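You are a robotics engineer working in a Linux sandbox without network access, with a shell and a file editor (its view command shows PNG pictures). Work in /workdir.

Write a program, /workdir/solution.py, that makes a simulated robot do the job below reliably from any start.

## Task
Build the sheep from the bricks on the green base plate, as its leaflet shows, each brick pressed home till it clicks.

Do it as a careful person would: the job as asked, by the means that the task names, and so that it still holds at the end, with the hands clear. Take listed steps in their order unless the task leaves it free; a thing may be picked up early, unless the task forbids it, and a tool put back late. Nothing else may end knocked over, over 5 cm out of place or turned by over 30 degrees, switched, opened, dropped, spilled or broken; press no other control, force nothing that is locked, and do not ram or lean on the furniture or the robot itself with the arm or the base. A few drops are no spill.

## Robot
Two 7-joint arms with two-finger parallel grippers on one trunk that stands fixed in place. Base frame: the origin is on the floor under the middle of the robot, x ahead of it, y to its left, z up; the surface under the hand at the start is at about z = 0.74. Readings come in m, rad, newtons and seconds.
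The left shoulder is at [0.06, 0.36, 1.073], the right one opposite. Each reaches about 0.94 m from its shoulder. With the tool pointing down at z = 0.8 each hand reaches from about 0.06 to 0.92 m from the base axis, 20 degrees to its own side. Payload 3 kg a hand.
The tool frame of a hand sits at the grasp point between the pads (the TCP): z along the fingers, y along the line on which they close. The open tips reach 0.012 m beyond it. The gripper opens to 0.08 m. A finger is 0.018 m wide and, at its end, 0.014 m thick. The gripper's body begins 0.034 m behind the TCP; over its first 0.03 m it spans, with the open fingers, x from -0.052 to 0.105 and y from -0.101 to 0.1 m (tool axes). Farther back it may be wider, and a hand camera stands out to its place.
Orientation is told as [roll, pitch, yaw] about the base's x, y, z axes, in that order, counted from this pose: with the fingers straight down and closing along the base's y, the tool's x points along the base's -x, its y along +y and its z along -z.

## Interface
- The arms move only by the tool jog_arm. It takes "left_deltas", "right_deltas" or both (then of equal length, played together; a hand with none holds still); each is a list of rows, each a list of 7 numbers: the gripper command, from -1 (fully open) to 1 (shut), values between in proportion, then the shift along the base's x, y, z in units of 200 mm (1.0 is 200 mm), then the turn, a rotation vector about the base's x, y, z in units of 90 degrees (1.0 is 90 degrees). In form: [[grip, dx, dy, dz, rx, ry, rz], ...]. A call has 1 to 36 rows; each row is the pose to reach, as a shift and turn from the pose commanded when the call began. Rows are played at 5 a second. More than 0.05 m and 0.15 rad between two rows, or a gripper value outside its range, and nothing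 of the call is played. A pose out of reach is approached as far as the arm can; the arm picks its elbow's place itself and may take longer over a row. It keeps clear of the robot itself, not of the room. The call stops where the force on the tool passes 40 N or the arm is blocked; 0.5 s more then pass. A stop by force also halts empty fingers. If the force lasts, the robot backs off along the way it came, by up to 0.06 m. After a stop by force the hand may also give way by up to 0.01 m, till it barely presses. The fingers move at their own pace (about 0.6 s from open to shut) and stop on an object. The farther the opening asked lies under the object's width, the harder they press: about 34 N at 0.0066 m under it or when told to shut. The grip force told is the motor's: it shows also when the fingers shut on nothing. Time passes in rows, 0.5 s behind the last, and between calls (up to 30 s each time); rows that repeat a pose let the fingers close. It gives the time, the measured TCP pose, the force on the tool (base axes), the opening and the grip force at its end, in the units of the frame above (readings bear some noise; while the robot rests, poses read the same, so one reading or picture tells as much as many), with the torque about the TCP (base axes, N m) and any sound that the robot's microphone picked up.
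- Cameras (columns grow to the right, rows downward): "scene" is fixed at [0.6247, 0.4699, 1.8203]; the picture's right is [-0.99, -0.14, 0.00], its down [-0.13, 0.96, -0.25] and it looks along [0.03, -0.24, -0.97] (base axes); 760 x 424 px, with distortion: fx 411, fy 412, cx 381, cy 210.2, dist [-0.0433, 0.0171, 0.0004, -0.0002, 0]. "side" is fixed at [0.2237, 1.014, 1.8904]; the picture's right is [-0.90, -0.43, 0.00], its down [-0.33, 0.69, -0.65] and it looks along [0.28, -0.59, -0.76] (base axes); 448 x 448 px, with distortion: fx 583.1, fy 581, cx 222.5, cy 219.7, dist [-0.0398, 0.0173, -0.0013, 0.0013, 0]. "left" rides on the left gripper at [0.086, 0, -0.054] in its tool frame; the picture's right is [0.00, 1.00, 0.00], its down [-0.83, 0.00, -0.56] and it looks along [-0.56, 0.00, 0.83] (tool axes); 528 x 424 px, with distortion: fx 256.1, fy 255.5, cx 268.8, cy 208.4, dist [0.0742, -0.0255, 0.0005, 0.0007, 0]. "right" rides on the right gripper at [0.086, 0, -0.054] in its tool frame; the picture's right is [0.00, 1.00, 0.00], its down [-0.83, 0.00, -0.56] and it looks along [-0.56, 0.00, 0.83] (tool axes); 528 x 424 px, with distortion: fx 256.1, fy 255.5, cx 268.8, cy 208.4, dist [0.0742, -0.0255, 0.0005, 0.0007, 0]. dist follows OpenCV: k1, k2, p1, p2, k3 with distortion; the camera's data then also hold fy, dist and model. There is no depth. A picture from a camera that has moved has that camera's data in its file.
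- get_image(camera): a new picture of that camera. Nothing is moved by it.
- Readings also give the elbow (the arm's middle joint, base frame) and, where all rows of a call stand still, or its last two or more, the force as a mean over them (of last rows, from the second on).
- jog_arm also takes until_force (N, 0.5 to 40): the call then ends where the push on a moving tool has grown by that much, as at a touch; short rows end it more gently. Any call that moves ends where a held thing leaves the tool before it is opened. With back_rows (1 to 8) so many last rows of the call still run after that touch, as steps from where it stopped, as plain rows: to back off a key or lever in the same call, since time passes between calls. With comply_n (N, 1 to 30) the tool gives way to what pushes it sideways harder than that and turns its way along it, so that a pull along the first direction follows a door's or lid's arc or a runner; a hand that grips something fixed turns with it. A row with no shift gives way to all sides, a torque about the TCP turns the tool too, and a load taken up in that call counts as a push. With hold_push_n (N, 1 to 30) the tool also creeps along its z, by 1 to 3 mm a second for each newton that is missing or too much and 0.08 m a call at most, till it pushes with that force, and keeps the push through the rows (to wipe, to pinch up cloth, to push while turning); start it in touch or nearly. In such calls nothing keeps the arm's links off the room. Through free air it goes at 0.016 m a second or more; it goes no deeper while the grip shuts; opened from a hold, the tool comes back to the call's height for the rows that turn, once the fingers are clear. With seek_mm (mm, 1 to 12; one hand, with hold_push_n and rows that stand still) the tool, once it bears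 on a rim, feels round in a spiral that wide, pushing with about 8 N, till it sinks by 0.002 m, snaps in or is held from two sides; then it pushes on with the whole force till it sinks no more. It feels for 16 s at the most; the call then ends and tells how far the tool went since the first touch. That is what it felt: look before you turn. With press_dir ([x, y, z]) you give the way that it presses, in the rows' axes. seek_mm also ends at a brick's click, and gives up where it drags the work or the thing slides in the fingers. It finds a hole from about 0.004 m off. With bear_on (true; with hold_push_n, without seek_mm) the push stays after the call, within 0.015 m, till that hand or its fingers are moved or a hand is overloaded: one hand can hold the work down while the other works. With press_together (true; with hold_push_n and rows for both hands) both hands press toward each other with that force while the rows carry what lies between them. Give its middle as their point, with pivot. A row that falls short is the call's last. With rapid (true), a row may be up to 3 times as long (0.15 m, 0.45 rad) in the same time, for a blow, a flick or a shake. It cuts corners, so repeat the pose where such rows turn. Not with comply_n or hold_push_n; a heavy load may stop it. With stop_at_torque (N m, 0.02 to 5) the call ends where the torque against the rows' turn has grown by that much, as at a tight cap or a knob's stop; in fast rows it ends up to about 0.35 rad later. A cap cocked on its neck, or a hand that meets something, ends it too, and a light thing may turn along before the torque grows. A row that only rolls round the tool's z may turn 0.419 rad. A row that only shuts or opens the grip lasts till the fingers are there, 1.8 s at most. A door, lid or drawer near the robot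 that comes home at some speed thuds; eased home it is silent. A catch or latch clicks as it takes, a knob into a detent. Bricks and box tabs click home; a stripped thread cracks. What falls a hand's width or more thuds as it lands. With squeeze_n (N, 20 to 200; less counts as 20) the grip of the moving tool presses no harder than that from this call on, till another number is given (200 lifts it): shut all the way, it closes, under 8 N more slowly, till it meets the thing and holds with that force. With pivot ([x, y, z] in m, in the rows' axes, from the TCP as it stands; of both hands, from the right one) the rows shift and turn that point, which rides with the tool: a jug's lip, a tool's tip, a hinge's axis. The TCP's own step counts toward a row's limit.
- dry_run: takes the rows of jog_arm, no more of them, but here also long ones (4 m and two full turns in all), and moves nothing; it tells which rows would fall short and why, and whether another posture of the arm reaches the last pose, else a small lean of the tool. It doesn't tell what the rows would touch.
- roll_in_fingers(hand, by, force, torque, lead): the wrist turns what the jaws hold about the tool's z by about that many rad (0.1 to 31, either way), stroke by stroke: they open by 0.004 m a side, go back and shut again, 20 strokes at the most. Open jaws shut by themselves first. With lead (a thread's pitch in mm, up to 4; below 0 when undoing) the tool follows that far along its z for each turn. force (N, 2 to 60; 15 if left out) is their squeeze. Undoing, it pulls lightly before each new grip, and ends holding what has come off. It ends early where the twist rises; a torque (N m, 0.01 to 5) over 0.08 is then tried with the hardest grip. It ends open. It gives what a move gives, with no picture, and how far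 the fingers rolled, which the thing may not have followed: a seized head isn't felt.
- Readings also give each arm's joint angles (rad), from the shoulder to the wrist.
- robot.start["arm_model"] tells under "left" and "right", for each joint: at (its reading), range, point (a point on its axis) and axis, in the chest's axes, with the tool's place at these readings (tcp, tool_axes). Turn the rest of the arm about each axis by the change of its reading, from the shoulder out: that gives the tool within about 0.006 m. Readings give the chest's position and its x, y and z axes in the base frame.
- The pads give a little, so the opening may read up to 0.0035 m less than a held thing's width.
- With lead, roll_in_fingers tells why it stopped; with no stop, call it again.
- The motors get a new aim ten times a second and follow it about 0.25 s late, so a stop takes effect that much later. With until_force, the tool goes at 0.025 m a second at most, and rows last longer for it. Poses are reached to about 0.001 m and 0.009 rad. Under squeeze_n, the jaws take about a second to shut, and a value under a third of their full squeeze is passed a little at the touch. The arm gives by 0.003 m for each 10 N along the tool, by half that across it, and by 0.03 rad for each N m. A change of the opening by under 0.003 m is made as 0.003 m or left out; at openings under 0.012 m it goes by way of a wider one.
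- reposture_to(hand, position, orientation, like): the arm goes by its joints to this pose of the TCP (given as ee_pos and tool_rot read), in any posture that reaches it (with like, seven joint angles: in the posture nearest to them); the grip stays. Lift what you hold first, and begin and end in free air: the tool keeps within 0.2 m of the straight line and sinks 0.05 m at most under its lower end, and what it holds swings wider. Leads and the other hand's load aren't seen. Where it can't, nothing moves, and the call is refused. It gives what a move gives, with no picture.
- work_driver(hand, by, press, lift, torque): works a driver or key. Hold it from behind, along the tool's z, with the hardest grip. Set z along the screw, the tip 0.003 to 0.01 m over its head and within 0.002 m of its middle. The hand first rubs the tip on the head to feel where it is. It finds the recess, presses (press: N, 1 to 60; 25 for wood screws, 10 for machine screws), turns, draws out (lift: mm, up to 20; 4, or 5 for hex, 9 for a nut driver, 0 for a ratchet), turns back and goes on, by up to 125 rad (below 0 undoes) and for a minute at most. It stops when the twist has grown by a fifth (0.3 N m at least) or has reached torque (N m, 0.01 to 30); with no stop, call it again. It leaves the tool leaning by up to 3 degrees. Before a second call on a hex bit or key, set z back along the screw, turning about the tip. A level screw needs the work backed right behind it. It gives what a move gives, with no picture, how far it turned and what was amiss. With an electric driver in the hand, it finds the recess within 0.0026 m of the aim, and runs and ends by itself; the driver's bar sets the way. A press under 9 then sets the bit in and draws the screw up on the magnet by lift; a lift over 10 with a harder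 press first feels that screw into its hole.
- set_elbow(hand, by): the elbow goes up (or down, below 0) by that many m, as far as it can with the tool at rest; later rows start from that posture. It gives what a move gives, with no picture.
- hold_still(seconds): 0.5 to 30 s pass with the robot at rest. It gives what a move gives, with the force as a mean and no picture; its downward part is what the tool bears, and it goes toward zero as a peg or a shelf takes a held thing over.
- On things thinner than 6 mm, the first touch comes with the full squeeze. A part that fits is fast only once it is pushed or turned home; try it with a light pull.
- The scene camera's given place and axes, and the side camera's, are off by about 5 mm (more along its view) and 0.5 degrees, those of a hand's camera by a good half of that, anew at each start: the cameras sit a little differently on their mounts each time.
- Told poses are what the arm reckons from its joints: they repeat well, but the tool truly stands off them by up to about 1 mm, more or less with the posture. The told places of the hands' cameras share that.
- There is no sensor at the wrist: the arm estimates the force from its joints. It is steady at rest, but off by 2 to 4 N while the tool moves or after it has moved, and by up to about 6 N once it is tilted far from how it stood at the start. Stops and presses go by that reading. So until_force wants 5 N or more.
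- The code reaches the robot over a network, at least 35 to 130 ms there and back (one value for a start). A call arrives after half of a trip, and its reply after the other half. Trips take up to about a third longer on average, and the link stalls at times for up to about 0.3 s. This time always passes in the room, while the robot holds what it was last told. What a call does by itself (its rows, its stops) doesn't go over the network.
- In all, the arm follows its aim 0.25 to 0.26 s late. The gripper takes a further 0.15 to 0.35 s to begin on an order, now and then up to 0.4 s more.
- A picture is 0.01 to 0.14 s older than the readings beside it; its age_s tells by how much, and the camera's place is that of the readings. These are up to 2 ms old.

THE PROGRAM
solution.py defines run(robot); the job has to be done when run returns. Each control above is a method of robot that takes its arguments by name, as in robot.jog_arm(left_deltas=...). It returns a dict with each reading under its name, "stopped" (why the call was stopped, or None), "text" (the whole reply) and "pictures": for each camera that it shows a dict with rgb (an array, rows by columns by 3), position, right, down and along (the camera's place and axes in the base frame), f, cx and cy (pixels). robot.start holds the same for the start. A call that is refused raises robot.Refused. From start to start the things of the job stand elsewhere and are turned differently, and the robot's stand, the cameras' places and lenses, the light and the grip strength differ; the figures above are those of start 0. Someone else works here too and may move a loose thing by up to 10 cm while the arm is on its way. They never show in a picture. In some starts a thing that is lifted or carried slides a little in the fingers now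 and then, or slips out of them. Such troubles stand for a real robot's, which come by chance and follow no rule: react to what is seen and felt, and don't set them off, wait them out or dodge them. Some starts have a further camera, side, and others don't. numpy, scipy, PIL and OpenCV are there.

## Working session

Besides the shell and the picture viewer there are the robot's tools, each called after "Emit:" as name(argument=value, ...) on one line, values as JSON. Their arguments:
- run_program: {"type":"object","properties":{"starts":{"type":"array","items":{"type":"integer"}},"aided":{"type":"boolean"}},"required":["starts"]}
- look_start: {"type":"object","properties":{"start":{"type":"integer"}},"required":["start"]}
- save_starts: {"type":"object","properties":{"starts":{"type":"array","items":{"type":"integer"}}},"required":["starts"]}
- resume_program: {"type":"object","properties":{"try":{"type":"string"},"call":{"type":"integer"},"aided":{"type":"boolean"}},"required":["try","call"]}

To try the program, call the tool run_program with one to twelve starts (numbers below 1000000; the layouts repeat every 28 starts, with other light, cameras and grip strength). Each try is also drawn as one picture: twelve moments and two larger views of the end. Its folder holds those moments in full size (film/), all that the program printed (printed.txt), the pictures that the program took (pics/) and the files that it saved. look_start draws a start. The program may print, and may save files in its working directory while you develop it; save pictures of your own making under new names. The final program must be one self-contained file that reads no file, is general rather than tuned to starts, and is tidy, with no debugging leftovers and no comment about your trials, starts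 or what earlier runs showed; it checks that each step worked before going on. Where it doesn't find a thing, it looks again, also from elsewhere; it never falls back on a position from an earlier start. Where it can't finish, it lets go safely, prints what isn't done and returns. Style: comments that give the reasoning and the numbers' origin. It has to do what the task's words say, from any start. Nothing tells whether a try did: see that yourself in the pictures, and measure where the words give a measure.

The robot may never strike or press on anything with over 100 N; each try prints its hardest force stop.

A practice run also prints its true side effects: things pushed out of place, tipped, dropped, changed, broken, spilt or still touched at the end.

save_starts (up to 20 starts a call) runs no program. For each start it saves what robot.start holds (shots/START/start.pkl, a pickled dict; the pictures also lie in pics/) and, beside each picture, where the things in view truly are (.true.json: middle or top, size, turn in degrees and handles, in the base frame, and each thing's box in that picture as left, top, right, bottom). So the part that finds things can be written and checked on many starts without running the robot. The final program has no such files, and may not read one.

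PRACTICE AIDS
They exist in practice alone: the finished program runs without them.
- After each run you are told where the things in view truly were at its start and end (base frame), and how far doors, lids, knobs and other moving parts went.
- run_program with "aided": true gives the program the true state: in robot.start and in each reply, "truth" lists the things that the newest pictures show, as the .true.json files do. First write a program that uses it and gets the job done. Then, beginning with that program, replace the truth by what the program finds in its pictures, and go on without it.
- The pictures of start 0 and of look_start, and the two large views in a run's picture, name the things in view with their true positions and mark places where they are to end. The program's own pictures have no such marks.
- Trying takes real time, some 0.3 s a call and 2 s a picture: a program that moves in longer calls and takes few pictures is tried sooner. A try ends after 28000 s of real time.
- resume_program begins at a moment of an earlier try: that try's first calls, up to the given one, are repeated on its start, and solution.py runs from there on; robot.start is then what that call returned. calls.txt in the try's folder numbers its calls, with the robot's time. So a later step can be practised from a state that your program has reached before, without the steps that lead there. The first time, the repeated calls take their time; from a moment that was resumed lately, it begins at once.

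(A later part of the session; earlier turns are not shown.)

```bash
cd /workdir && cat src/e_table.py src/f_plan.py
```

```text
# ----------------------------------------------------------------------------
# What is known of the table
# ----------------------------------------------------------------------------

CELL = 0.005
MAP_CORNER, MAP_SIZE = np.array([0.1, -0.9]), np.array([220, 420])
MAP_SPOTS = np.dstack([*(np.indices(MAP_SIZE) * CELL + MAP_CORNER[:, None, None]),
                       np.full(MAP_SIZE, TABLE)])
# Till more is known, the stretch right before the robot is taken for table.
AHEAD = (np.abs(MAP_SPOTS[..., :2] - (0.52, 0.1)) < (0.2, 0.5)).all(axis=-1)
LOW_THING = 0.04  # the height allowed for whatever else lies about
NEAR = 0.3        # within this distance a picture shows the studs even of a black brick


def cells_of(points):
    index = np.clip(np.round((points[..., :2] - MAP_CORNER) / CELL), 0, MAP_SIZE - 1).astype(int)
    return index[..., 0], index[..., 1]


class Obstacles:
    """Bodies and a map of heights that the hand must stay above."""

    def __init__(self, solids, heights):
        self.solids, self.heights = solids, heights

    def lift_needed(self, points, margin):
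        """How far the points must rise to be clear; 0 if they are."""
        return max(0.0, (self.heights[cells_of(points)] - points[:, 2]).max(),
                   *(solid.lift_needed(points, margin) for solid in self.solids))


class Table:
    """The loose bricks, the base plate with the count of bricks built on it, and
    a map of where nothing else stands."""

    def __init__(self):
        self.bricks, self.plate, self.built = [], None, 0
        # The sheep is built with its head to the robot's right, as near as may be,
        # which leaves the yellow brick's seat on the near side.
        self.heading = -np.pi / 2
        self.clear, self.top = np.zeros((2, *MAP_SIZE), bool)
        self.heights = np.full(MAP_SIZE, TABLE + LOW_THING)

    def sheep(self, count):
        """The bodies of the plate and of the first count bricks on it."""
        if self.plate is None:
            return []
        return [BASE.hull.moved(self.plate),
                *(step.shape.hull.moved(self.plate @ step.seat) for step in SHEEP[:count])]

    def obstacles(self, built=None, bricks=None):
        """What stands on the table, or will with so much built and these bricks loose."""
        loose = [brick.hull for brick in (self.bricks if bricks is None else bricks)]
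        return Obstacles(self.sheep(self.built if built is None else built) + loose, self.heights)

    def colours(self, view, solids):
        """A picture's colours, without the pixels of the hand and of these bodies."""
        hidden = silhouette(view, [solid.corners for solid in view.fingers + view.carried + solids], 4)
        pixels = np.indices(view.size[::-1] // 4)[::-1].reshape(2, -1).T * 4
        spots = view.on_level(pixels, TABLE)
        likely = (AHEAD | (self.heights == TABLE))[cells_of(spots)]
        likely = cv2.resize(likely.reshape(view.size[::-1] // 4).astype(np.uint8), tuple(view.size)) > 0
        things = silhouette(view, [solid.corners for solid in self.obstacles().solids])
        return Colours(view, hidden, likely & ~things)

    def seek_plate(self, view):
        """Look for the plate anywhere in a picture; tells whether it was found."""
        plate = find_plate(view, self.colours(view, []), BUILT[self.built], self.heading)
        if plate is not None:
            self.plate, self.heading = plate, yaw_of(plate)
        return plate is not None

    def absorb(self, view):
        """Bring all up to date with a picture."""
        colours = self.colours(view, self.sheep(self.built)[1:])
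        if self.plate is None or colours.bare_share(silhouette(view, [self.sheep(0)[0].corners])) > 0.15:
            if self.seek_plate(view):
                colours = self.colours(view, self.sheep(self.built)[1:])
        known = silhouette(view, [solid.corners for solid in self.sheep(self.built)], 2)
        self.bricks = [brick for brick in self.bricks if not view.inside(view.project(brick.place), 8)
                       or colours.bare_share(brick.outline(view)) < 0.3]
        for brick in self.bricks:
            if brick.distance < 0.8 * np.linalg.norm(brick.place - view.eye):
                known |= brick.outline(view, 3)
        for new in find_bricks(view, colours, known):
            rivals = [old for old in self.bricks if old.overlaps(new)]
            if all(new.distance < 1.25 * old.distance for old in rivals):
                self.bricks = [old for old in self.bricks if old not in rivals] + [new]
        self.map(view, colours)
        on_table = grown(self.top, 8) & (self.heights <= TABLE + LOW_THING)
        self.bricks = [brick for brick in self.bricks if on_table[cells_of(brick.place)]]

    def map(self, view, colours):
        """Mark bare table as clear, and also the ground under what is known from near by."""
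        known = self.obstacles(0, [brick for brick in self.bricks if brick.distance < NEAR])
        free = grown(colours.table, -1) | silhouette(view, [solid.corners for solid in known.solids], 3)
        local = apply(inverse(view.camera), MAP_SPOTS)
        pixels = view.pixels(local)
        seen = view.inside(pixels) & (local[..., 2] > 0) & (np.linalg.norm(local, axis=-1) < 0.7)
        column, row = np.round(pixels[seen]).astype(int).T
        self.clear[seen] |= free[row, column]
        # Floor and walls can look like the table, but they don't join up with it.
        _, labels = cv2.connectedComponents(grown(self.clear, -2).astype(np.uint8))
        self.top = grown(np.isin(labels, labels[AHEAD & (labels > 0)]), 2)
        # A thing wider than 0.2 m at the back is a card or the wall. A card leans back
        # by 30 degrees, so a ramp a little steeper than 60 degrees covers it.
        taken = grown(grown(~self.top, -1), 1)
        at_back = taken & np.maximum.accumulate(self.top, axis=0) & (MAP_SPOTS[..., 0] > 0.6)
        wide = cv2.blur(at_back.astype(np.float32), (41, 7)) > 0.9
        wide = at_back & (cv2.dilate(wide.astype(np.uint8), np.ones((7, 41))) > 0)
        depth = np.cumsum(np.maximum.accumulate(wide, axis=0), axis=0) * CELL
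        tall = cv2.dilate(depth * np.tan(np.radians(62)), np.ones((3, 9)))
        self.heights = TABLE + np.maximum(LOW_THING * grown(taken, 1), tall)

    def free_spots(self):
        """Spots for laying a brick down, and the room round each."""
        taken = (self.heights > TABLE).astype(np.uint8)
        for solid in self.obstacles(built=0).solids:
            cv2.fillConvexPoly(taken, cv2.convexHull(np.int32(cells_of(solid.corners))[::-1].T.copy()), 1)
        room = cv2.distanceTransform(1 - taken, cv2.DIST_L2, 5) * CELL
        return MAP_SPOTS[::4, ::4].reshape(-1, 3), room[::4, ::4].ravel()


# ----------------------------------------------------------------------------
# Choosing grasps, places and ways
# ----------------------------------------------------------------------------

HOVER = 0.05        # a brick is looked at from this far above its grasp
MARGINS = (0.008, 0.0015)  # the room wished for round the hand, and the least that will do


def grip_height(wall, tilt):
    """How high the tool stands over the foot of a wall that it grips. On a low one the
    tips go as deep as is safe; on a brick's they clear the studs beside its seat."""
    tips = 0.0009 if wall < 2 * LAYER else 0.0065
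    return tips + TIP * np.cos(tilt) + 0.009 * abs(np.sin(tilt))


class Grasp:
    """A hand's pose round a brick, and how the brick will be held once the jaws shut."""

    def __init__(self, hand, brick, pose, held):
        self.hand, self.brick, self.pose, self.held = hand, brick, hand.unwound(pose), held
        self.width = jaw_width(brick.shape, held)
        across = np.ptp(brick.hull.corners @ tool_frame(pose)[:3, 1])
        self.opening = round(min(across + JAW_ROOM, FULL_OPENING), 3)
        self.fits = across < self.opening - 0.005

    def possible(self, obstacles, margin, spare=0.0):
        """Whether the hand gets there, and can see the brick from above first."""
        hover = self.pose + HOVER * UP
        if not (self.fits and self.hand.reaches(self.pose, spare) and self.hand.reaches(hover, spare)):
            return False
        tool = tool_frame(self.pose)
        hand = apply(tool, hand_points(self.opening))
        # Jaws that shut askew swing the brick round, which needs room as well.
        swung = apply(tool @ self.held, self.brick.shape.hull.surface(0.008)) + (0, 0, 0.001)
        eye = (tool_frame(hover) @ self.hand.mount)[:3, 3]
        sight = between(self.brick.place + (0, 0, 0.035), eye, 12)
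        above = apply(tool_frame(hover), hand_points(FULL_OPENING))
        return not (self.brick.hull.lift_needed(apply(tool, HAND_BODY), 0.002)
                    or obstacles.lift_needed(np.vstack([hand, swung, sight, above]), margin))


def seating_grips(step):
    """Ways to hold a brick, as poses of the hand in the plate's frame with it seated.

    The jaws shut across the sheep, where nothing is in their way, and right over
    the studs that take the push, so that it doesn't twist the brick.
    """
    x, y, z = step.studs_under(BUILT[SHEEP.index(step)].studs).mean(axis=0)
    if step.shape.form == "round":
        # Its seat is close under the sheep's flank, so the hand must lean away.
        return [np.array([x, y, z + grip_height(step.shape.height, tilt), yaw, tilt])
                for yaw, tilt in np.radians([(45, -18), (70, -22), (90, -25)])]
    if step.aside.any() and step.shape.half.min() < 0.009:
        # The fingers are wider than this brick, and must stay off its neighbour.
        x += 0.003 * step.aside[0]
    return [np.array([x, y, z + grip_height(step.shape.height, 0), yaw, 0]) for yaw in (0, np.pi)]


def direct_grasps(hand, table, brick, step):
    """Grasps from which a brick can go straight onto its seat, the handiest first."""
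    grasps, sheep = [], table.obstacles(SHEEP.index(step), [])
    for grip in seating_grips(step):
        tool, held = table.plate @ tool_frame(grip), inverse(tool_frame(grip)) @ step.seat
        opened = hand_points(round(jaw_width(step.shape, held) + JAW_ROOM, 3))
        if hand.reaches(pose_of(tool)) and not sheep.lift_needed(apply(tool, opened), MARGINS[1]):
            for turn in np.arange(0, 2 * np.pi - 0.1, step.shape.period):
                pose = pose_of(slid(brick.pose, 0, 0, turn) @ inverse(held))
                twists = [hand.polar(each)[3] for each in (hand.pose, pose, pose_of(tool))]
                effort = np.abs(np.diff(twists)).sum() + 20 * abs(grip[4])
                grasps.append((effort, Grasp(hand, brick, pose, held)))
    return [grasp for _, grasp in sorted(grasps, key=lambda pair: pair[0])]


def fetching_grasps(hands, brick):
    """Any grasps that will do to move a brick, the plainest first. A tilt gains reach,
    and so do a grip on the near end and jaws set askew, in line with the arm."""
    shape, grasps = brick.shape, []
    turns = np.radians(np.arange(0, 360, 15 if shape.form == "round" else 90))
    for hand, turn, tilt, askew, along in itertools.product(
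            hands, turns, np.radians([0, 15, 25, 35, 45]), np.radians([0, 8, -8, 16, -16, 25, -25]), (0, -1, 1)):
        crosswise = abs(np.sin(turn)) > 0.9
        offset = along * (shape.half[int(crosswise)] - 0.012)
        if along and offset * along < 0.005:
            continue
        # From front to back, a slope can be held only by the strip at its foot.
        by_foot = crosswise and shape.form == "slope"
        height = grip_height(0 if by_foot else shape.height, tilt)
        grip = flat(0, 0, 0, turn) @ tool_frame([offset, 0, height, 0, tilt])
        pose = pose_of(brick.pose @ grip) + (0, 0, 0, askew, 0)
        if hand.reaches(pose):
            effort = (tilt + 3 * abs(askew) + 10 * abs(offset) + 0.8 * by_foot + 0.2 * hands.index(hand)
                      + 0.05 * abs(hand.polar(pose)[3] - hand.polar(hand.pose)[3]))
            grasps.append((effort, Grasp(hand, brick, pose, inverse(grip))))
    return [grasp for _, grasp in sorted(grasps, key=lambda pair: pair[0])]


def first_possible(grasps, obstacles):
    """The first of the grasps that has room to spare, else the first that just fits."""
    return next((grasp for margin in MARGINS for grasp in grasps if grasp.possible(obstacles, margin)), None)


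def resting_place(hand, builder, table):
    """Where the hand can lay its brick down, so that the builder can take it from there."""
    step, obstacles = hand.load, table.obstacles()
    later = table.obstacles(SHEEP.index(step))
    opened = hand_points(round(jaw_width(step.shape, hand.held) + 2 * JAW_ROOM, 3))
    spots, room = table.free_spots()
    room = room - np.linalg.norm(step.shape.half)
    effort = np.linalg.norm(spots - hand.pose[:3], axis=1) - 5 * np.minimum(room, 0.04)
    yaw = yaw_of(hand.tool @ hand.held)
    for index in np.argsort(effort):
        upright = builder.from_polar(builder.polar(np.array([*spots[index], 0, 0])) * (1, 1, 1, 0, 0))
        if room[index] > 0.015 and builder.reaches(upright + HOVER * UP, 0.02):
            for turn in np.radians([0, 30, -30, 60, -60, 90, -90]):
                place = flat(*spots[index], yaw + turn)
                pose = pose_bringing(hand.held, place)
                if (hand.reaches(pose, 0.03) and hand.reaches(pose + HOVER * UP, 0.03)
                        and not obstacles.lift_needed(apply(tool_frame(pose + 0.0005 * UP), opened), MARGINS[0])
                        and any(grasp.possible(later, MARGINS[0], 0.02) for grasp in
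                                direct_grasps(builder, table, Brick(step.kind, place), step))):
                    return place
    return None


def vantage(hand, table, spot, distance):
    """A pose from which the hand's camera looks down on a spot, or as nearly as it can."""
    obstacles, bearing = table.obstacles(), hand.polar(np.array([*spot, 0, 0]))[1]
    outward = np.array([np.cos(bearing), np.sin(bearing), 0])
    for short, farther, yaw in itertools.product(
            (0, 0.05, -0.05, 0.1, 0.15, 0.2, 0.3), (1, 1.3, 1.6), bearing + np.radians([0, -90, 90])):
        pose = np.array([0, 0, 0, yaw, np.radians(25)])
        camera = tool_frame(pose) @ hand.mount
        pose[:3] = spot - short * outward - camera[:3, 3] - distance * farther * camera[:3, 2]
        if hand.reaches(pose, 0.015) and not obstacles.lift_needed(apply(tool_frame(pose), hand.points()), 0.02):
            return pose
    raise Snag("there is no place to look from")


def route(hand, table, goal):
    """Poses over everything from above the hand to above the goal. The arm draws in,
    swings round its shoulder and reaches out again, which keeps it within its range
    and off the cards at the back. Gives the way that stays lowest."""
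    obstacles, points = table.obstacles(), hand.points()
    ends = np.array([hand.polar(hand.aim), hand.polar(goal)])
    inner, best = ends[ends[:, 0].argmin()], None
    for radius in [inner[0], *(r for r in (0.7, 0.6, 0.5, 0.4) if r < inner[0])]:
        corners = np.array([ends[0], *([radius, end[1], ends[:, 2].max(), end[3], inner[4]] for end in ends), ends[1]])
        way = [corners[0]]
        for a, b in zip(corners, corners[1:]):
            r, bearing, z, twist, tilt = np.abs(b - a)
            count = max(np.linalg.norm([r, bearing * radius, z]) / 0.04, np.hypot(bearing + twist, tilt) / 0.12)
            way += list(between(a, b, count)) if count > 0.01 else []
        way = np.array([hand.from_polar(polar) for polar in way[:-1] + [ends[1]]])
        lowest = []
        for pose in way:
            placed = apply(tool_frame(pose), points)
            # 35 mm clear a loose brick, also one that hasn't been seen.
            lift = max(obstacles.lift_needed(placed, 0.012), TABLE + 0.035 - placed[:, 2].min())
            lowest.append(pose[2] + lift if lift > 0 else 0)
        way[:, 2] = np.maximum(way[:, 2], max(lowest))
        if all(hand.reaches(pose, -0.005) for pose in way[1:-1]) and (not best or max(lowest) < best[0] - 0.03):
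            best = max(lowest), way
            if best[0] < ends[:, 2].max() + 0.03:
                break
    if not best:
        raise Snag("there is no way to get there")
    return best[1]
```

```bash
cd /workdir && cat src/g_job.py harness.py
```

```text
# ----------------------------------------------------------------------------
# The job
# ----------------------------------------------------------------------------

HIGH = TABLE + 0.31  # from here the fingertips pass over the cards, 0.27 m high
TRIES = 8            # for each brick
# Where a brick won't go on, it is tried again this far off, in mm along the tool's
# x and y. Studs catch it within 0.8 mm, and the camera errs mostly along x.
SEARCH = [(0, 0), (1, 0), (-1, 0), (0, 1), (0, -1), (2, 0), (-2, 0), (1, 1), (-1, -1), (1, -1), (-1, 1)]


def fit_held(view, hand):
    """The held brick's pose in the tool's frame as a picture shows it, or None."""
    shape = hand.load.shape
    # Counted about the grasp point, in the tool's axes.
    model = shape.model.moved(hand.held)
    spread = [0.0015, 0.0004, 0.0006, 0.004, 0.012, 0.06 if shape.form == "round" else 0.004]
    pose, quality = fit_in_space(view, model, view.tool, spread)
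    # It may have slid or swivelled between the pads.
    slides = [view.tool @ frame((x, 0, z), (0, pitch, 0)) for x, z, pitch in itertools.product(
        steps_within(0.008, 0.0007), steps_within(0.008, 0.0007), steps_within(0.3, 0.03))]
    other, other_quality = fit_in_space(
        view, model, best_pose(view, view.edges_of(model, view.tool), np.array(slides)), np.multiply(spread, 2))
    trace('held', round(quality, 2), six(inverse(view.tool) @ pose), 'wide', round(other_quality, 2), six(inverse(view.tool) @ other))  #DEV
    if other_quality > quality + 0.05:
        pose, quality = other, other_quality
    return inverse(view.tool) @ pose @ hand.held if quality > 0.35 else None


class Job:
    def __init__(self, robot):
        # The hand that does the building comes first.
        self.hands = [Hand(robot, "left"), Hand(robot, "right")]
        self.active, self.table = self.hands[0], Table()

    @property
    def builder(self):
        return self.hands[0]

    # -- Getting about -------------------------------------------------------

    def go(self, hand, goal):
        """Rise, cross over everything, and come down to a pose."""
        way = route(hand, self.table, goal)
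        if way[0, 2] > hand.aim[2] + 0.001:
            hand.move(way[0], 0.02)
        hand.sweep(way[1:])
        if way[-1, 2] > goal[2] + 0.0001:
            hand.move(goal, 0.02)

    def rest(self, hand):
        """Put a hand high up at its own side, out of the other's way."""
        pose = hand.from_polar([0.42, 0.55 * np.sign(hand.shoulder[1]), HIGH, 0, 0])
        if np.linalg.norm(pose[:3] - hand.pose[:3]) > 0.01:
            self.go(hand, pose)

    def travel(self, hand, goal):
        self.rest(self.hands[1 - self.hands.index(hand)])
        self.active = hand
        self.go(hand, goal)
        if hand.load:
            hand.check_grip()

    # -- Looking round -------------------------------------------------------

    def look_from(self, hand, pose):
        self.travel(hand, pose)
        view = hand.look()
        self.table.absorb(view)
        trace_table(self.table)  #DEV
        return view

    def look_at(self, spot, distance):
        within_sight = np.linalg.norm((spot - self.active.shoulder)[:2]) < 0.95
        hand = self.active if within_sight or self.active.load else min(
            self.hands, key=lambda hand: np.linalg.norm(spot - hand.shoulder))
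        return self.look_from(hand, vantage(hand, self.table, np.array([*spot[:2], TABLE]), distance))

    def survey(self, nearer=0.0):
        """Views of the whole table, by turns straight down and a little ahead."""
        for row, y in enumerate((-0.27, 0.66, 0.36, 0.06)):
            hand = min(self.hands, key=lambda hand: abs(y - hand.shoulder[1]))
            if hand is self.active or not self.active.load:
                for x, tilt in ((0.58, 0.6), (0.68, 0.26))[::1 if row % 2 else -1]:
                    yield self.look_from(hand, np.array([x - nearer, y * (1 - nearer), HIGH, 0, tilt]))

    def inspect(self, distance):
        """Look closer at each brick that was seen from farther off than this allows."""
        visited = []
        while far := [brick for brick in self.table.bricks if brick.distance > 1.35 * distance
                      and all(np.linalg.norm(brick.place - place) > 0.02 for place in visited)]:
            brick = max(far, key=lambda brick: brick.place[1])
            visited.append(brick.place)
            group = [other.place for other in far if np.linalg.norm(other.place - brick.place) < 0.7 * distance]
            self.look_at(np.mean(group, axis=0), distance)
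            brick.doubtful = True

    def locate_plate(self):
        table = self.table
        if table.plate is not None:
            for distance in (0.3, 0.4):
                if table.seek_plate(self.look_at(table.plate[:3, 3], distance)):
                    return
        if not any(table.seek_plate(view) for nearer in (0, 0.1) for view in self.survey(nearer)):
            raise Snag("the base plate can't be found")

    def loose(self, step):
        """The loose bricks of a step's kind; if none is known, it is looked for."""
        def known():
            return [brick for brick in self.table.bricks if brick.kind == step.kind and not brick.doubtful]

        if not known():
            self.inspect(0.22)
        if not known():
            any(known() for nearer in (0.1, 0) for _ in self.survey(nearer))
        if not known():
            # It may have been taken for another.
            self.inspect(0.15)
        if not known():
            raise Snag(f"no {step.name} can be found")
        return sorted(known(), key=lambda brick: np.linalg.norm(brick.place - self.table.plate[:3, 3]))

    def prepare(self):
        """Find everything, and choose and calibrate the hand that builds."""
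        table = self.table
        list(self.survey())
        self.locate_plate()
        self.hands.sort(key=lambda hand: np.linalg.norm(table.plate[:3, 3] - hand.shoulder))
        self.inspect(0.22)
        hand = self.builder
        poses = [pose_of(table.plate @ tool_frame([0, 0, 0.075, yaw, 0])) for yaw in (0, np.pi)]
        self.travel(hand, min(poses, key=lambda pose: abs(hand.polar(pose)[3])))
        view = hand.look()
        plate, quality = fit_on_table(view, BASE.model, table.plate)
        if quality < GOOD_FIT:
            raise Snag("the base plate isn't where it was")
        before = hand.mount  #DEV
        hand.mount, table.plate = level_mount(view, hand.opening, plate), plate
        trace('levelled', round(quality, 2), six(hand.mount @ inverse(before)))  #DEV

    # -- Picking up and laying down ------------------------------------------

    def among_others(self, brick):
        return self.table.obstacles(bricks=[other for other in self.table.bricks if other is not brick])

    def direct_grasp(self, brick, step):
        return first_possible(direct_grasps(self.builder, self.table, brick, step), self.among_others(brick))

    def fetching_grasp(self, brick, _step):
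        return first_possible(fetching_grasps(self.hands, brick), self.among_others(brick))

    def pick(self, brick, step, choose):
        """Pick a brick up by the grasp that choose gives for it."""
        table, grasp = self.table, choose(brick, step)
        for _ in range(3):
            hand = grasp.hand
            trace('pick', step.name, hand.side, grasp.pose.round(3), 'opening', grasp.opening)  #DEV
            hand.asked_opening = FULL_OPENING
            view = self.look_from(hand, grasp.pose + HOVER * UP)
            brick = next((new for new in table.bricks if new.kind == brick.kind and new.overlaps(brick)), brick)
            pose, quality = fit_on_table(view, brick.shape.model, brick.pose)
            trace('hover', round(quality, 2), brick in table.bricks)  #DEV
            if brick not in table.bricks or quality < GOOD_FIT:
                brick.doubtful = True
                raise Snag(f"the {step.name} isn't where it was")
            table.bricks.remove(brick)
            brick = Brick(brick.kind, pose, np.linalg.norm(brick.place - view.eye))
            table.bricks.append(brick)
            grasp = choose(brick, step)
            if not grasp:
                raise Snag(f"there is no room to grasp the {step.name}")
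            if grasp.hand is hand and (np.abs(grasp.pose + HOVER * UP - hand.pose) < [0.012] * 3 + [0.2] * 2).all():
                break
        else:
            raise Snag(f"no grasp will do for the {step.name}")
        hand.move(grasp.pose + 0.035 * UP)
        hand.set_opening(grasp.opening)
        hand.move(grasp.pose + 0.008 * UP, 0.005, until_force=12)
        hand.creep(grasp.pose, until_force=12)
        table.bricks.remove(brick)
        hand.set_opening(0)
        trace_hand(hand, 'shut')  #DEV
        # It still lies flat on the table, which makes this the surest sight of it.
        squared = hand.tool @ grasp.held
        swing = wrap(yaw_of(squared) - yaw_of(brick.pose), brick.shape.period)
        pose, quality = fit_on_table(hand.look(), brick.shape.model,
                                     flat(*squared[:2, 3], TABLE, yaw_of(squared) - swing / 2),
                                     0.005, 0.05 + abs(swing) / 2)
        trace('gripped', round(quality, 2), six(inverse(hand.tool) @ pose @ inverse(grasp.held)))  #DEV
        if quality < 0.35 or not grasp.width - 0.004 < hand.opening < grasp.opening - 0.005:
            hand.set_opening(grasp.opening)
            raise Snag(f"the jaws missed the {step.name}")
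        hand.load, hand.held = step, inverse(hand.tool) @ pose
        return hand

    def lay_down(self, hand):
        """Lay the held brick on a free spot, from where it can go onto its seat."""
        step, place = hand.load, resting_place(hand, self.builder, self.table)
        if place is None:
            raise Snag(f"there is no room to lay the {step.name} down")
        trace('lay down', place[:2, 3].round(3))  #DEV
        self.travel(hand, pose_bringing(hand.held, place) + HOVER * UP)
        held = fit_held(hand.look(), hand)
        hand.held = hand.held if held is None else held
        pose = pose_bringing(hand.held, place)
        hand.move(pose + 0.01 * UP, 0.01)
        hand.lower(pose)
        trace_hand(hand, 'laid')  #DEV
        hand.release()
        self.table.bricks.append(Brick(step.kind, place, 0.25))

    def make_room(self, step):
        """Move the bricks that the growing sheep would shut in, while they can be got at."""
        table = self.table
        for brick in list(table.bricks):
            last = next((later for later in SHEEP[:table.built:-1] if later.kind == brick.kind), None)
            if last and not brick.doubtful and np.linalg.norm(brick.place - table.plate[:3, 3]) < 0.25:
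                grasps = direct_grasps(self.builder, table, brick, last)
                if not first_possible(grasps, table.obstacles(SHEEP.index(last), [])):
                    if brick in table.bricks and self.fetching_grasp(brick, last):
                        self.lay_down(self.pick(brick, last, self.fetching_grasp))

    def take(self, step):
        """Get a brick for this step into the builder's hand. One that lies out of reach or
        hemmed in is first moved, or else its nearest neighbour is."""
        for _ in range(4):
            bricks = self.loose(step)
            for brick in bricks:
                if self.direct_grasp(brick, step):
                    return self.pick(brick, step, self.direct_grasp)
            near = [other for other in self.table.bricks if np.linalg.norm(other.place - bricks[0].place) < 0.12]
            for brick in bricks + sorted(near, key=lambda other: np.linalg.norm(other.place - bricks[0].place)):
                use = next((later for later in SHEEP[self.table.built:] if later.kind == brick.kind), None)
                if use and self.fetching_grasp(brick, use):
                    self.lay_down(self.pick(brick, use, self.fetching_grasp))
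                    break
            else:
                break
        raise Snag(f"the {step.name} can't be got at")

    # -- Building ------------------------------------------------------------

    def sight_seat(self, step):
        """From one picture, the builder's pose that would have its brick home."""
        hand, table = self.builder, self.table
        hand.check_grip()
        view = hand.look()
        held = fit_held(view, hand)
        if held is None:
            raise Snag(f"the {step.name} doesn't sit right in the fingers")
        blockers, model = [step.shape.hull.moved(view.tool @ held)], BUILT[table.built]
        plate, quality = fit_on_table(view, model, table.plate, 0.006, 0.05, blockers)
        if quality < GOOD_FIT:
            raise Snag("the base plate isn't where it was")
        table.plate, table.heading = plate, yaw_of(plate)
        plate, q6 = fit_in_space(view, model, plate, [0.002, 0.002, 0.0005, 0.003, 0.003, 0.02], blockers)
        trace('sight', round(quality, 2), round(q6, 2), 'z', round(1000 * (plate[2, 3] - TABLE), 2), 'rel', six(inverse(plate @ step.seat) @ view.tool @ held), truth_rel(step))  #DEV
        seat = plate @ step.seat
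        # A swivel of under 0.025 rad can't be told from noise, and the studs even it out.
        if np.linalg.norm(rotvec(held @ inverse(hand.held))) > 0.025:
            hand.held = held
        held[:3, :3] = hand.held[:3, :3]
        return pose_bringing(held, flat(*seat[:3, 3], yaw_of(seat)))

    def press(self, step, home):
        """Press down from just over the studs; tells whether the brick clicked home."""
        hand = self.builder
        # Each stud takes about 2.8 N, and the arm stops by itself at 40 N.
        limit = min(12 + 3 * len(step.studs_under(BUILT[SHEEP.index(step)].studs)), 32)
        hand.sounds, unloaded = [], hand.force
        outward = np.array([*(home[:2] - hand.shoulder[:2]) / hand.polar(home)[0], 0, 0, 0])
        with contextlib.suppress(Snag):
            hand.creep(home + 0.002 * UP)
            trace_hand(hand, 'touch', home)  #DEV
            for _ in range(10):
                force, height = hand.force - unloaded, hand.pose[2] - home[2]
                if force[2] > limit or (hand.sounds and height < 0.001) or height < -0.003:
                    break
                # The arm gives 0.4 mm a newton, and bulges outward as it does; so it is
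                # drawn in by as much, and yields to what still pushes it sideways.
                depth = np.clip(0.0004 * (limit + 1 - force[2]), 0.001, 0.003)
                hand.move(hand.aim - depth * (UP + 0.3 * outward) + 0.0002 * np.array([*force[:2], 0, 0, 0]))
                trace_hand(hand, 'press', home)  #DEV
        hand.move(hand.pose + 0.0003 * UP)
        trace_hand(hand, 'eased', home)  #DEV
        return "click" in hand.sounds

    def caught(self):
        """Whether the studs hold the brick though it hasn't clicked: then the light
        base plate rises with it. The brick is set down again after the test."""
        hand, table = self.builder, self.table
        start, model = hand.pose, BUILT[table.built]
        hand.move(start + 0.005 * UP)
        view = hand.look()
        down, up = (fit_on_table(view, model, raised(table.plate, height), blockers=view.carried)[1]
                    for height in (0, hand.pose[2] - start[2]))
        trace('caught', round(down, 2), round(up, 2))  #DEV
        if up > down:
            hand.move(start, 0.002)
        return up > down

    def seat(self, step):
        hand, table = self.builder, self.table
        top = BUILT[table.built].studs[:, 2].max() + STUD_HEIGHT
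        above = (max(top - step.seat[2, 3], STUD_HEIGHT) + 0.014) * UP
        self.travel(hand, pose_bringing(hand.held, table.plate @ step.seat) + above)
        home = self.sight_seat(step)
        # It passes its neighbour 2 mm off, and closes up only just over the studs.
        aside = np.array([*(0.002 * table.plate[:3, :3] @ step.aside), 0, 0])
        hand.move(home + aside + above - 0.004 * UP)
        for x, y in SEARCH:
            hand.move(home + aside + 0.012 * UP, 0.005, until_force=12)
            hand.creep(home + aside + 0.009 * UP)
            home = self.sight_seat(step)
            offset = np.array([*(flat(0, 0, 0, home[3])[:3, :3] @ (0.001 * x, 0.001 * y, 0)), 0, 0])
            hand.creep(home + offset + 0.0068 * UP)
            hand.creep(home + offset + 0.0052 * UP)
            trace_hand(hand, f'over {x},{y}', home)  #DEV
            if self.press(step, home + offset) or self.caught():
                break
        else:
            raise Snag(f"the {step.name} won't go onto its studs")
        hand.release()
        table.built += 1
        hand.move(hand.aim + 0.04 * UP, 0.01)
        self.confirm(step)

    def confirm(self, step):
        """See that the brick has stayed on its seat."""
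        table, view = self.table, self.builder.look()
        plate, quality = fit_on_table(view, BUILT[table.built], table.plate, 0.006, 0.05)
        if quality > GOOD_FIT:
            table.plate = plate
        plate, _ = fit_in_space(view, BUILT[table.built - 1], plate, [0.002, 0.002, 0.0005, 0.003, 0.003, 0.02], table.sheep(table.built)[-1:])
        down, up = (fit_in_space(view, step.shape.model, raised(plate @ step.seat, height), [0.0003] * 3 + [0.003] * 3,
                                 table.sheep(table.built - 1)[1:])[1] for height in (0, 0.0032))
        trace('confirm', round(quality, 2), 'down', round(down, 2), 'up', round(up, 2), truth_rel(step))  #DEV

    def recover(self):
        """After a snag: free the hand, see what has changed, and lay down what it holds."""
        hand = self.active
        spot = hand.pose[:3]
        if hand.load and hand.opening < 0.005:
            hand.load = None
        if not hand.load:
            hand.set_opening(FULL_OPENING if hand.opening < 0.005 else hand.asked_opening)
        self.look_at(spot, 0.3)
        self.locate_plate()
        if hand.load:
            self.lay_down(hand)

    def persist(self, action, *arguments):
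        """Do something, starting afresh after each snag."""
        for attempt in range(TRIES):
            try:
                if attempt:
                    self.recover()
                return action(*arguments)
            except Snag as snag:
                print(f"Snag: {snag}"[:70])  #DEV
                trace('SNAG', snag)  #DEV
        raise Snag("too many snags in a row")

    def add(self, step):
        if self.table.built == SHEEP.index(step):
            trace('=====', self.table.built, step.name)  #DEV
            self.make_room(step)
            self.take(step)
            self.seat(step)

    def leave(self):
        """Let go of anything held, and take both hands away."""
        for hand in (self.active, *self.hands):
            if hand.load:
                self.lay_down(hand)
            self.rest(hand)


def run(robot):
    job = Job(robot)
    try:
        job.persist(job.prepare)
        for step in SHEEP:
            job.persist(job.add, step)
        print("The sheep is built.")
    except Snag as snag:
        print(f"Giving up ({snag}). Not built in:", ", ".join(step.name for step in SHEEP[job.table.built:]))
    job.leave()


# ======== dev harness (never in the final file) ========
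import pickle, time, traceback
np.set_printoptions(suppress=True, linewidth=250, precision=4)
LOG = None; SPY = None; JOB = None
def trace(*a):
    if LOG: print(f'[{SPY.ncall} v{SPY.npic}]', *a, file=LOG, flush=True)
def six(t): return ' '.join(f'{v*1000:.2f}' for v in t[:3,3])+' | '+' '.join(f'{v*1000:.0f}' for v in rotvec(t))
def trace_hand(h, tag, home=None):
    trace(tag, 'off', ((h.pose-h.aim)*1000).round(1), 'to home', None if home is None else ((h.pose-h.unwound(home))*1000).round(2), 'F', h.force, 'o', h.opening, h.sounds)
def trace_table(t):
    bad=[]
    if SPY and SPY.truth:
        for b in t.bricks:
            x=min(SPY.truth,key=lambda x:np.linalg.norm(x['centre'][:2]-b.place[:2]))
            d=np.linalg.norm(x['centre'][:2]-b.place[:2])
            if d<0.03 and (kind_of(x['name'])!=b.kind or d>0.004): bad.append((b.kind,kind_of(x['name']),float(round(d,3)),float(round(b.distance,2))))
    trace('table', len(t.bricks), 'far', sum(b.distance>0.3 for b in t.bricks), 'doubt', sum(b.doubtful for b in t.bricks), 'plate', None if t.plate is None else t.plate[:2,3].round(3), bad or '')
def truth_rel(step):
    if not SPY.truth: return ''
    p=[x for x in SPY.truth if 'base plate' in x['name']]; b=[x for x in SPY.truth if kind_of(x['name'])==step.kind]
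    if not p or not b: return ''
    P=flat(*p[0]['centre'][:2],TABLE,JOB.table.heading+wrap(np.radians(p[0]['yaw'])-JOB.table.heading,np.pi)); s=(P@step.seat)
    x=min(b,key=lambda x:np.linalg.norm(x['centre']-s[:3,3])); r=apply(inverse(s),x['centre'])-(0,0,(step.shape.height+0.004)/2)
    return f"TRUE {(r*1000).round(0)} tilt {x['tilt']}"
class Spy:
    def __init__(s, robot):
        s.robot, s.start, s.Refused = robot, robot.start, robot.Refused
        s.truth = robot.start.get('truth'); s.npic = 0; s.ncall = 0
    def __getattr__(s, name):
        def call(**kw):
            r = getattr(s.robot, name)(**kw); s.ncall += 1
            if name == 'get_image':
                s.npic += 1; s.truth = r.get('truth')
                pickle.dump(dict(pic=r['pictures'][kw['camera']], truth=r.get('truth'), **getattr(s, 'meta', {})), open(f'v{s.npic:03d}.pkl', 'wb'))
            if name != 'get_image':
                for h in ('left','right'):
                    if h+'_deltas' in kw or kw.get('hand')==h: print(s.ncall,name[:3],h[0],r[h+'_ee_pos'],r[h+'_tool_rot'],r[h+'_joint angles'],r[h+'_elbow'],file=JLOG,flush=True)
            if r.get('stopped') or r.get('heard'): trace('reply', r.get('stopped'), r.get('heard'))
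            return r
        return call
_look = Hand.look
def look(s):
    s.robot.meta = dict(tool=s.tool, mount=s.mount, opening=s.opening, side=s.side, held=s.held, load=SHEEP.index(s.load) if s.load else None, plate=JOB.table.plate, built=JOB.table.built)
    return _look(s)
Hand.look = look
_init = Job.__init__
def init(s, robot):
    global JOB; JOB = s; _init(s, robot)
Job.__init__ = init
_prepare = Job.prepare
def prepare(s):
    _prepare(s); t=s.table
    pickle.dump(dict(clear=t.clear,heights=t.heights,plate=t.plate,bricks=[(b.kind,b.pose,b.distance,b.doubtful) for b in t.bricks]),open('table.pkl','wb'))
    if ONLY_PREPARE: raise KeyboardInterrupt
Job.prepare = prepare
NAMES={'two-by-two brick':'2x2 brick','two-by-three brick':'2x3 brick','two-by-four brick':'2x4 brick','one-by-two brick':'1x2 brick','two-by-two sloped brick':'slope','round brick':'round brick','two-by-two building plate':'2x2 plate','two-by-four building plate':'2x4 plate','two-by-six building plate':'2x6 plate','one-by-four building plate':'1x4 plate','base plate':'10x6 base plate'}
def kind_of(n):
    c,r=n.split(' ',1); return (c,NAMES.get(r))
_recover = Job.recover
def recover(s):
    h=s.active
    if STOP_AT_SLIP and h.load and h.opening < jaw_width(h.load.shape,h.held)-0.004:
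        k=h.load.kind; spot=h.pose[:3].copy(); h.load=None; h.set_opening(0.08); s.look_at(spot,0.25)
        x=min([x for x in SPY.truth if kind_of(x['name'])==k],key=lambda x:np.linalg.norm(x['centre'][:2]-spot[:2]))
        trace('SLIP',k,spot,x['centre'],'tilt',x['tilt'],'in plate frame',apply(inverse(s.table.plate),x['centre']))
        if abs(x['centre'][2]-TABLE-SHAPES[k[1]].height/2-0.002)>0.0012 or x['tilt']>3: trace('STRAY'); raise KeyboardInterrupt
    _recover(s)
Job.recover = recover
STOP_AT_SLIP = True
ONLY_PREPARE = False
TRIES = 4
_run = run
def run(robot):
    global LOG, SPY, JLOG; JLOG=open('joints.txt','w'); LOG = open('log.txt','w'); SPY = Spy(robot); t0=time.time()
    try: _run(SPY)
    except KeyboardInterrupt: pass
    except Exception: trace(traceback.format_exc()); print(traceback.format_exc()[-300:])
    trace('END', JOB.table.built, 'real', round(time.time()-t0), 'cpu', round(time.process_time()))
```

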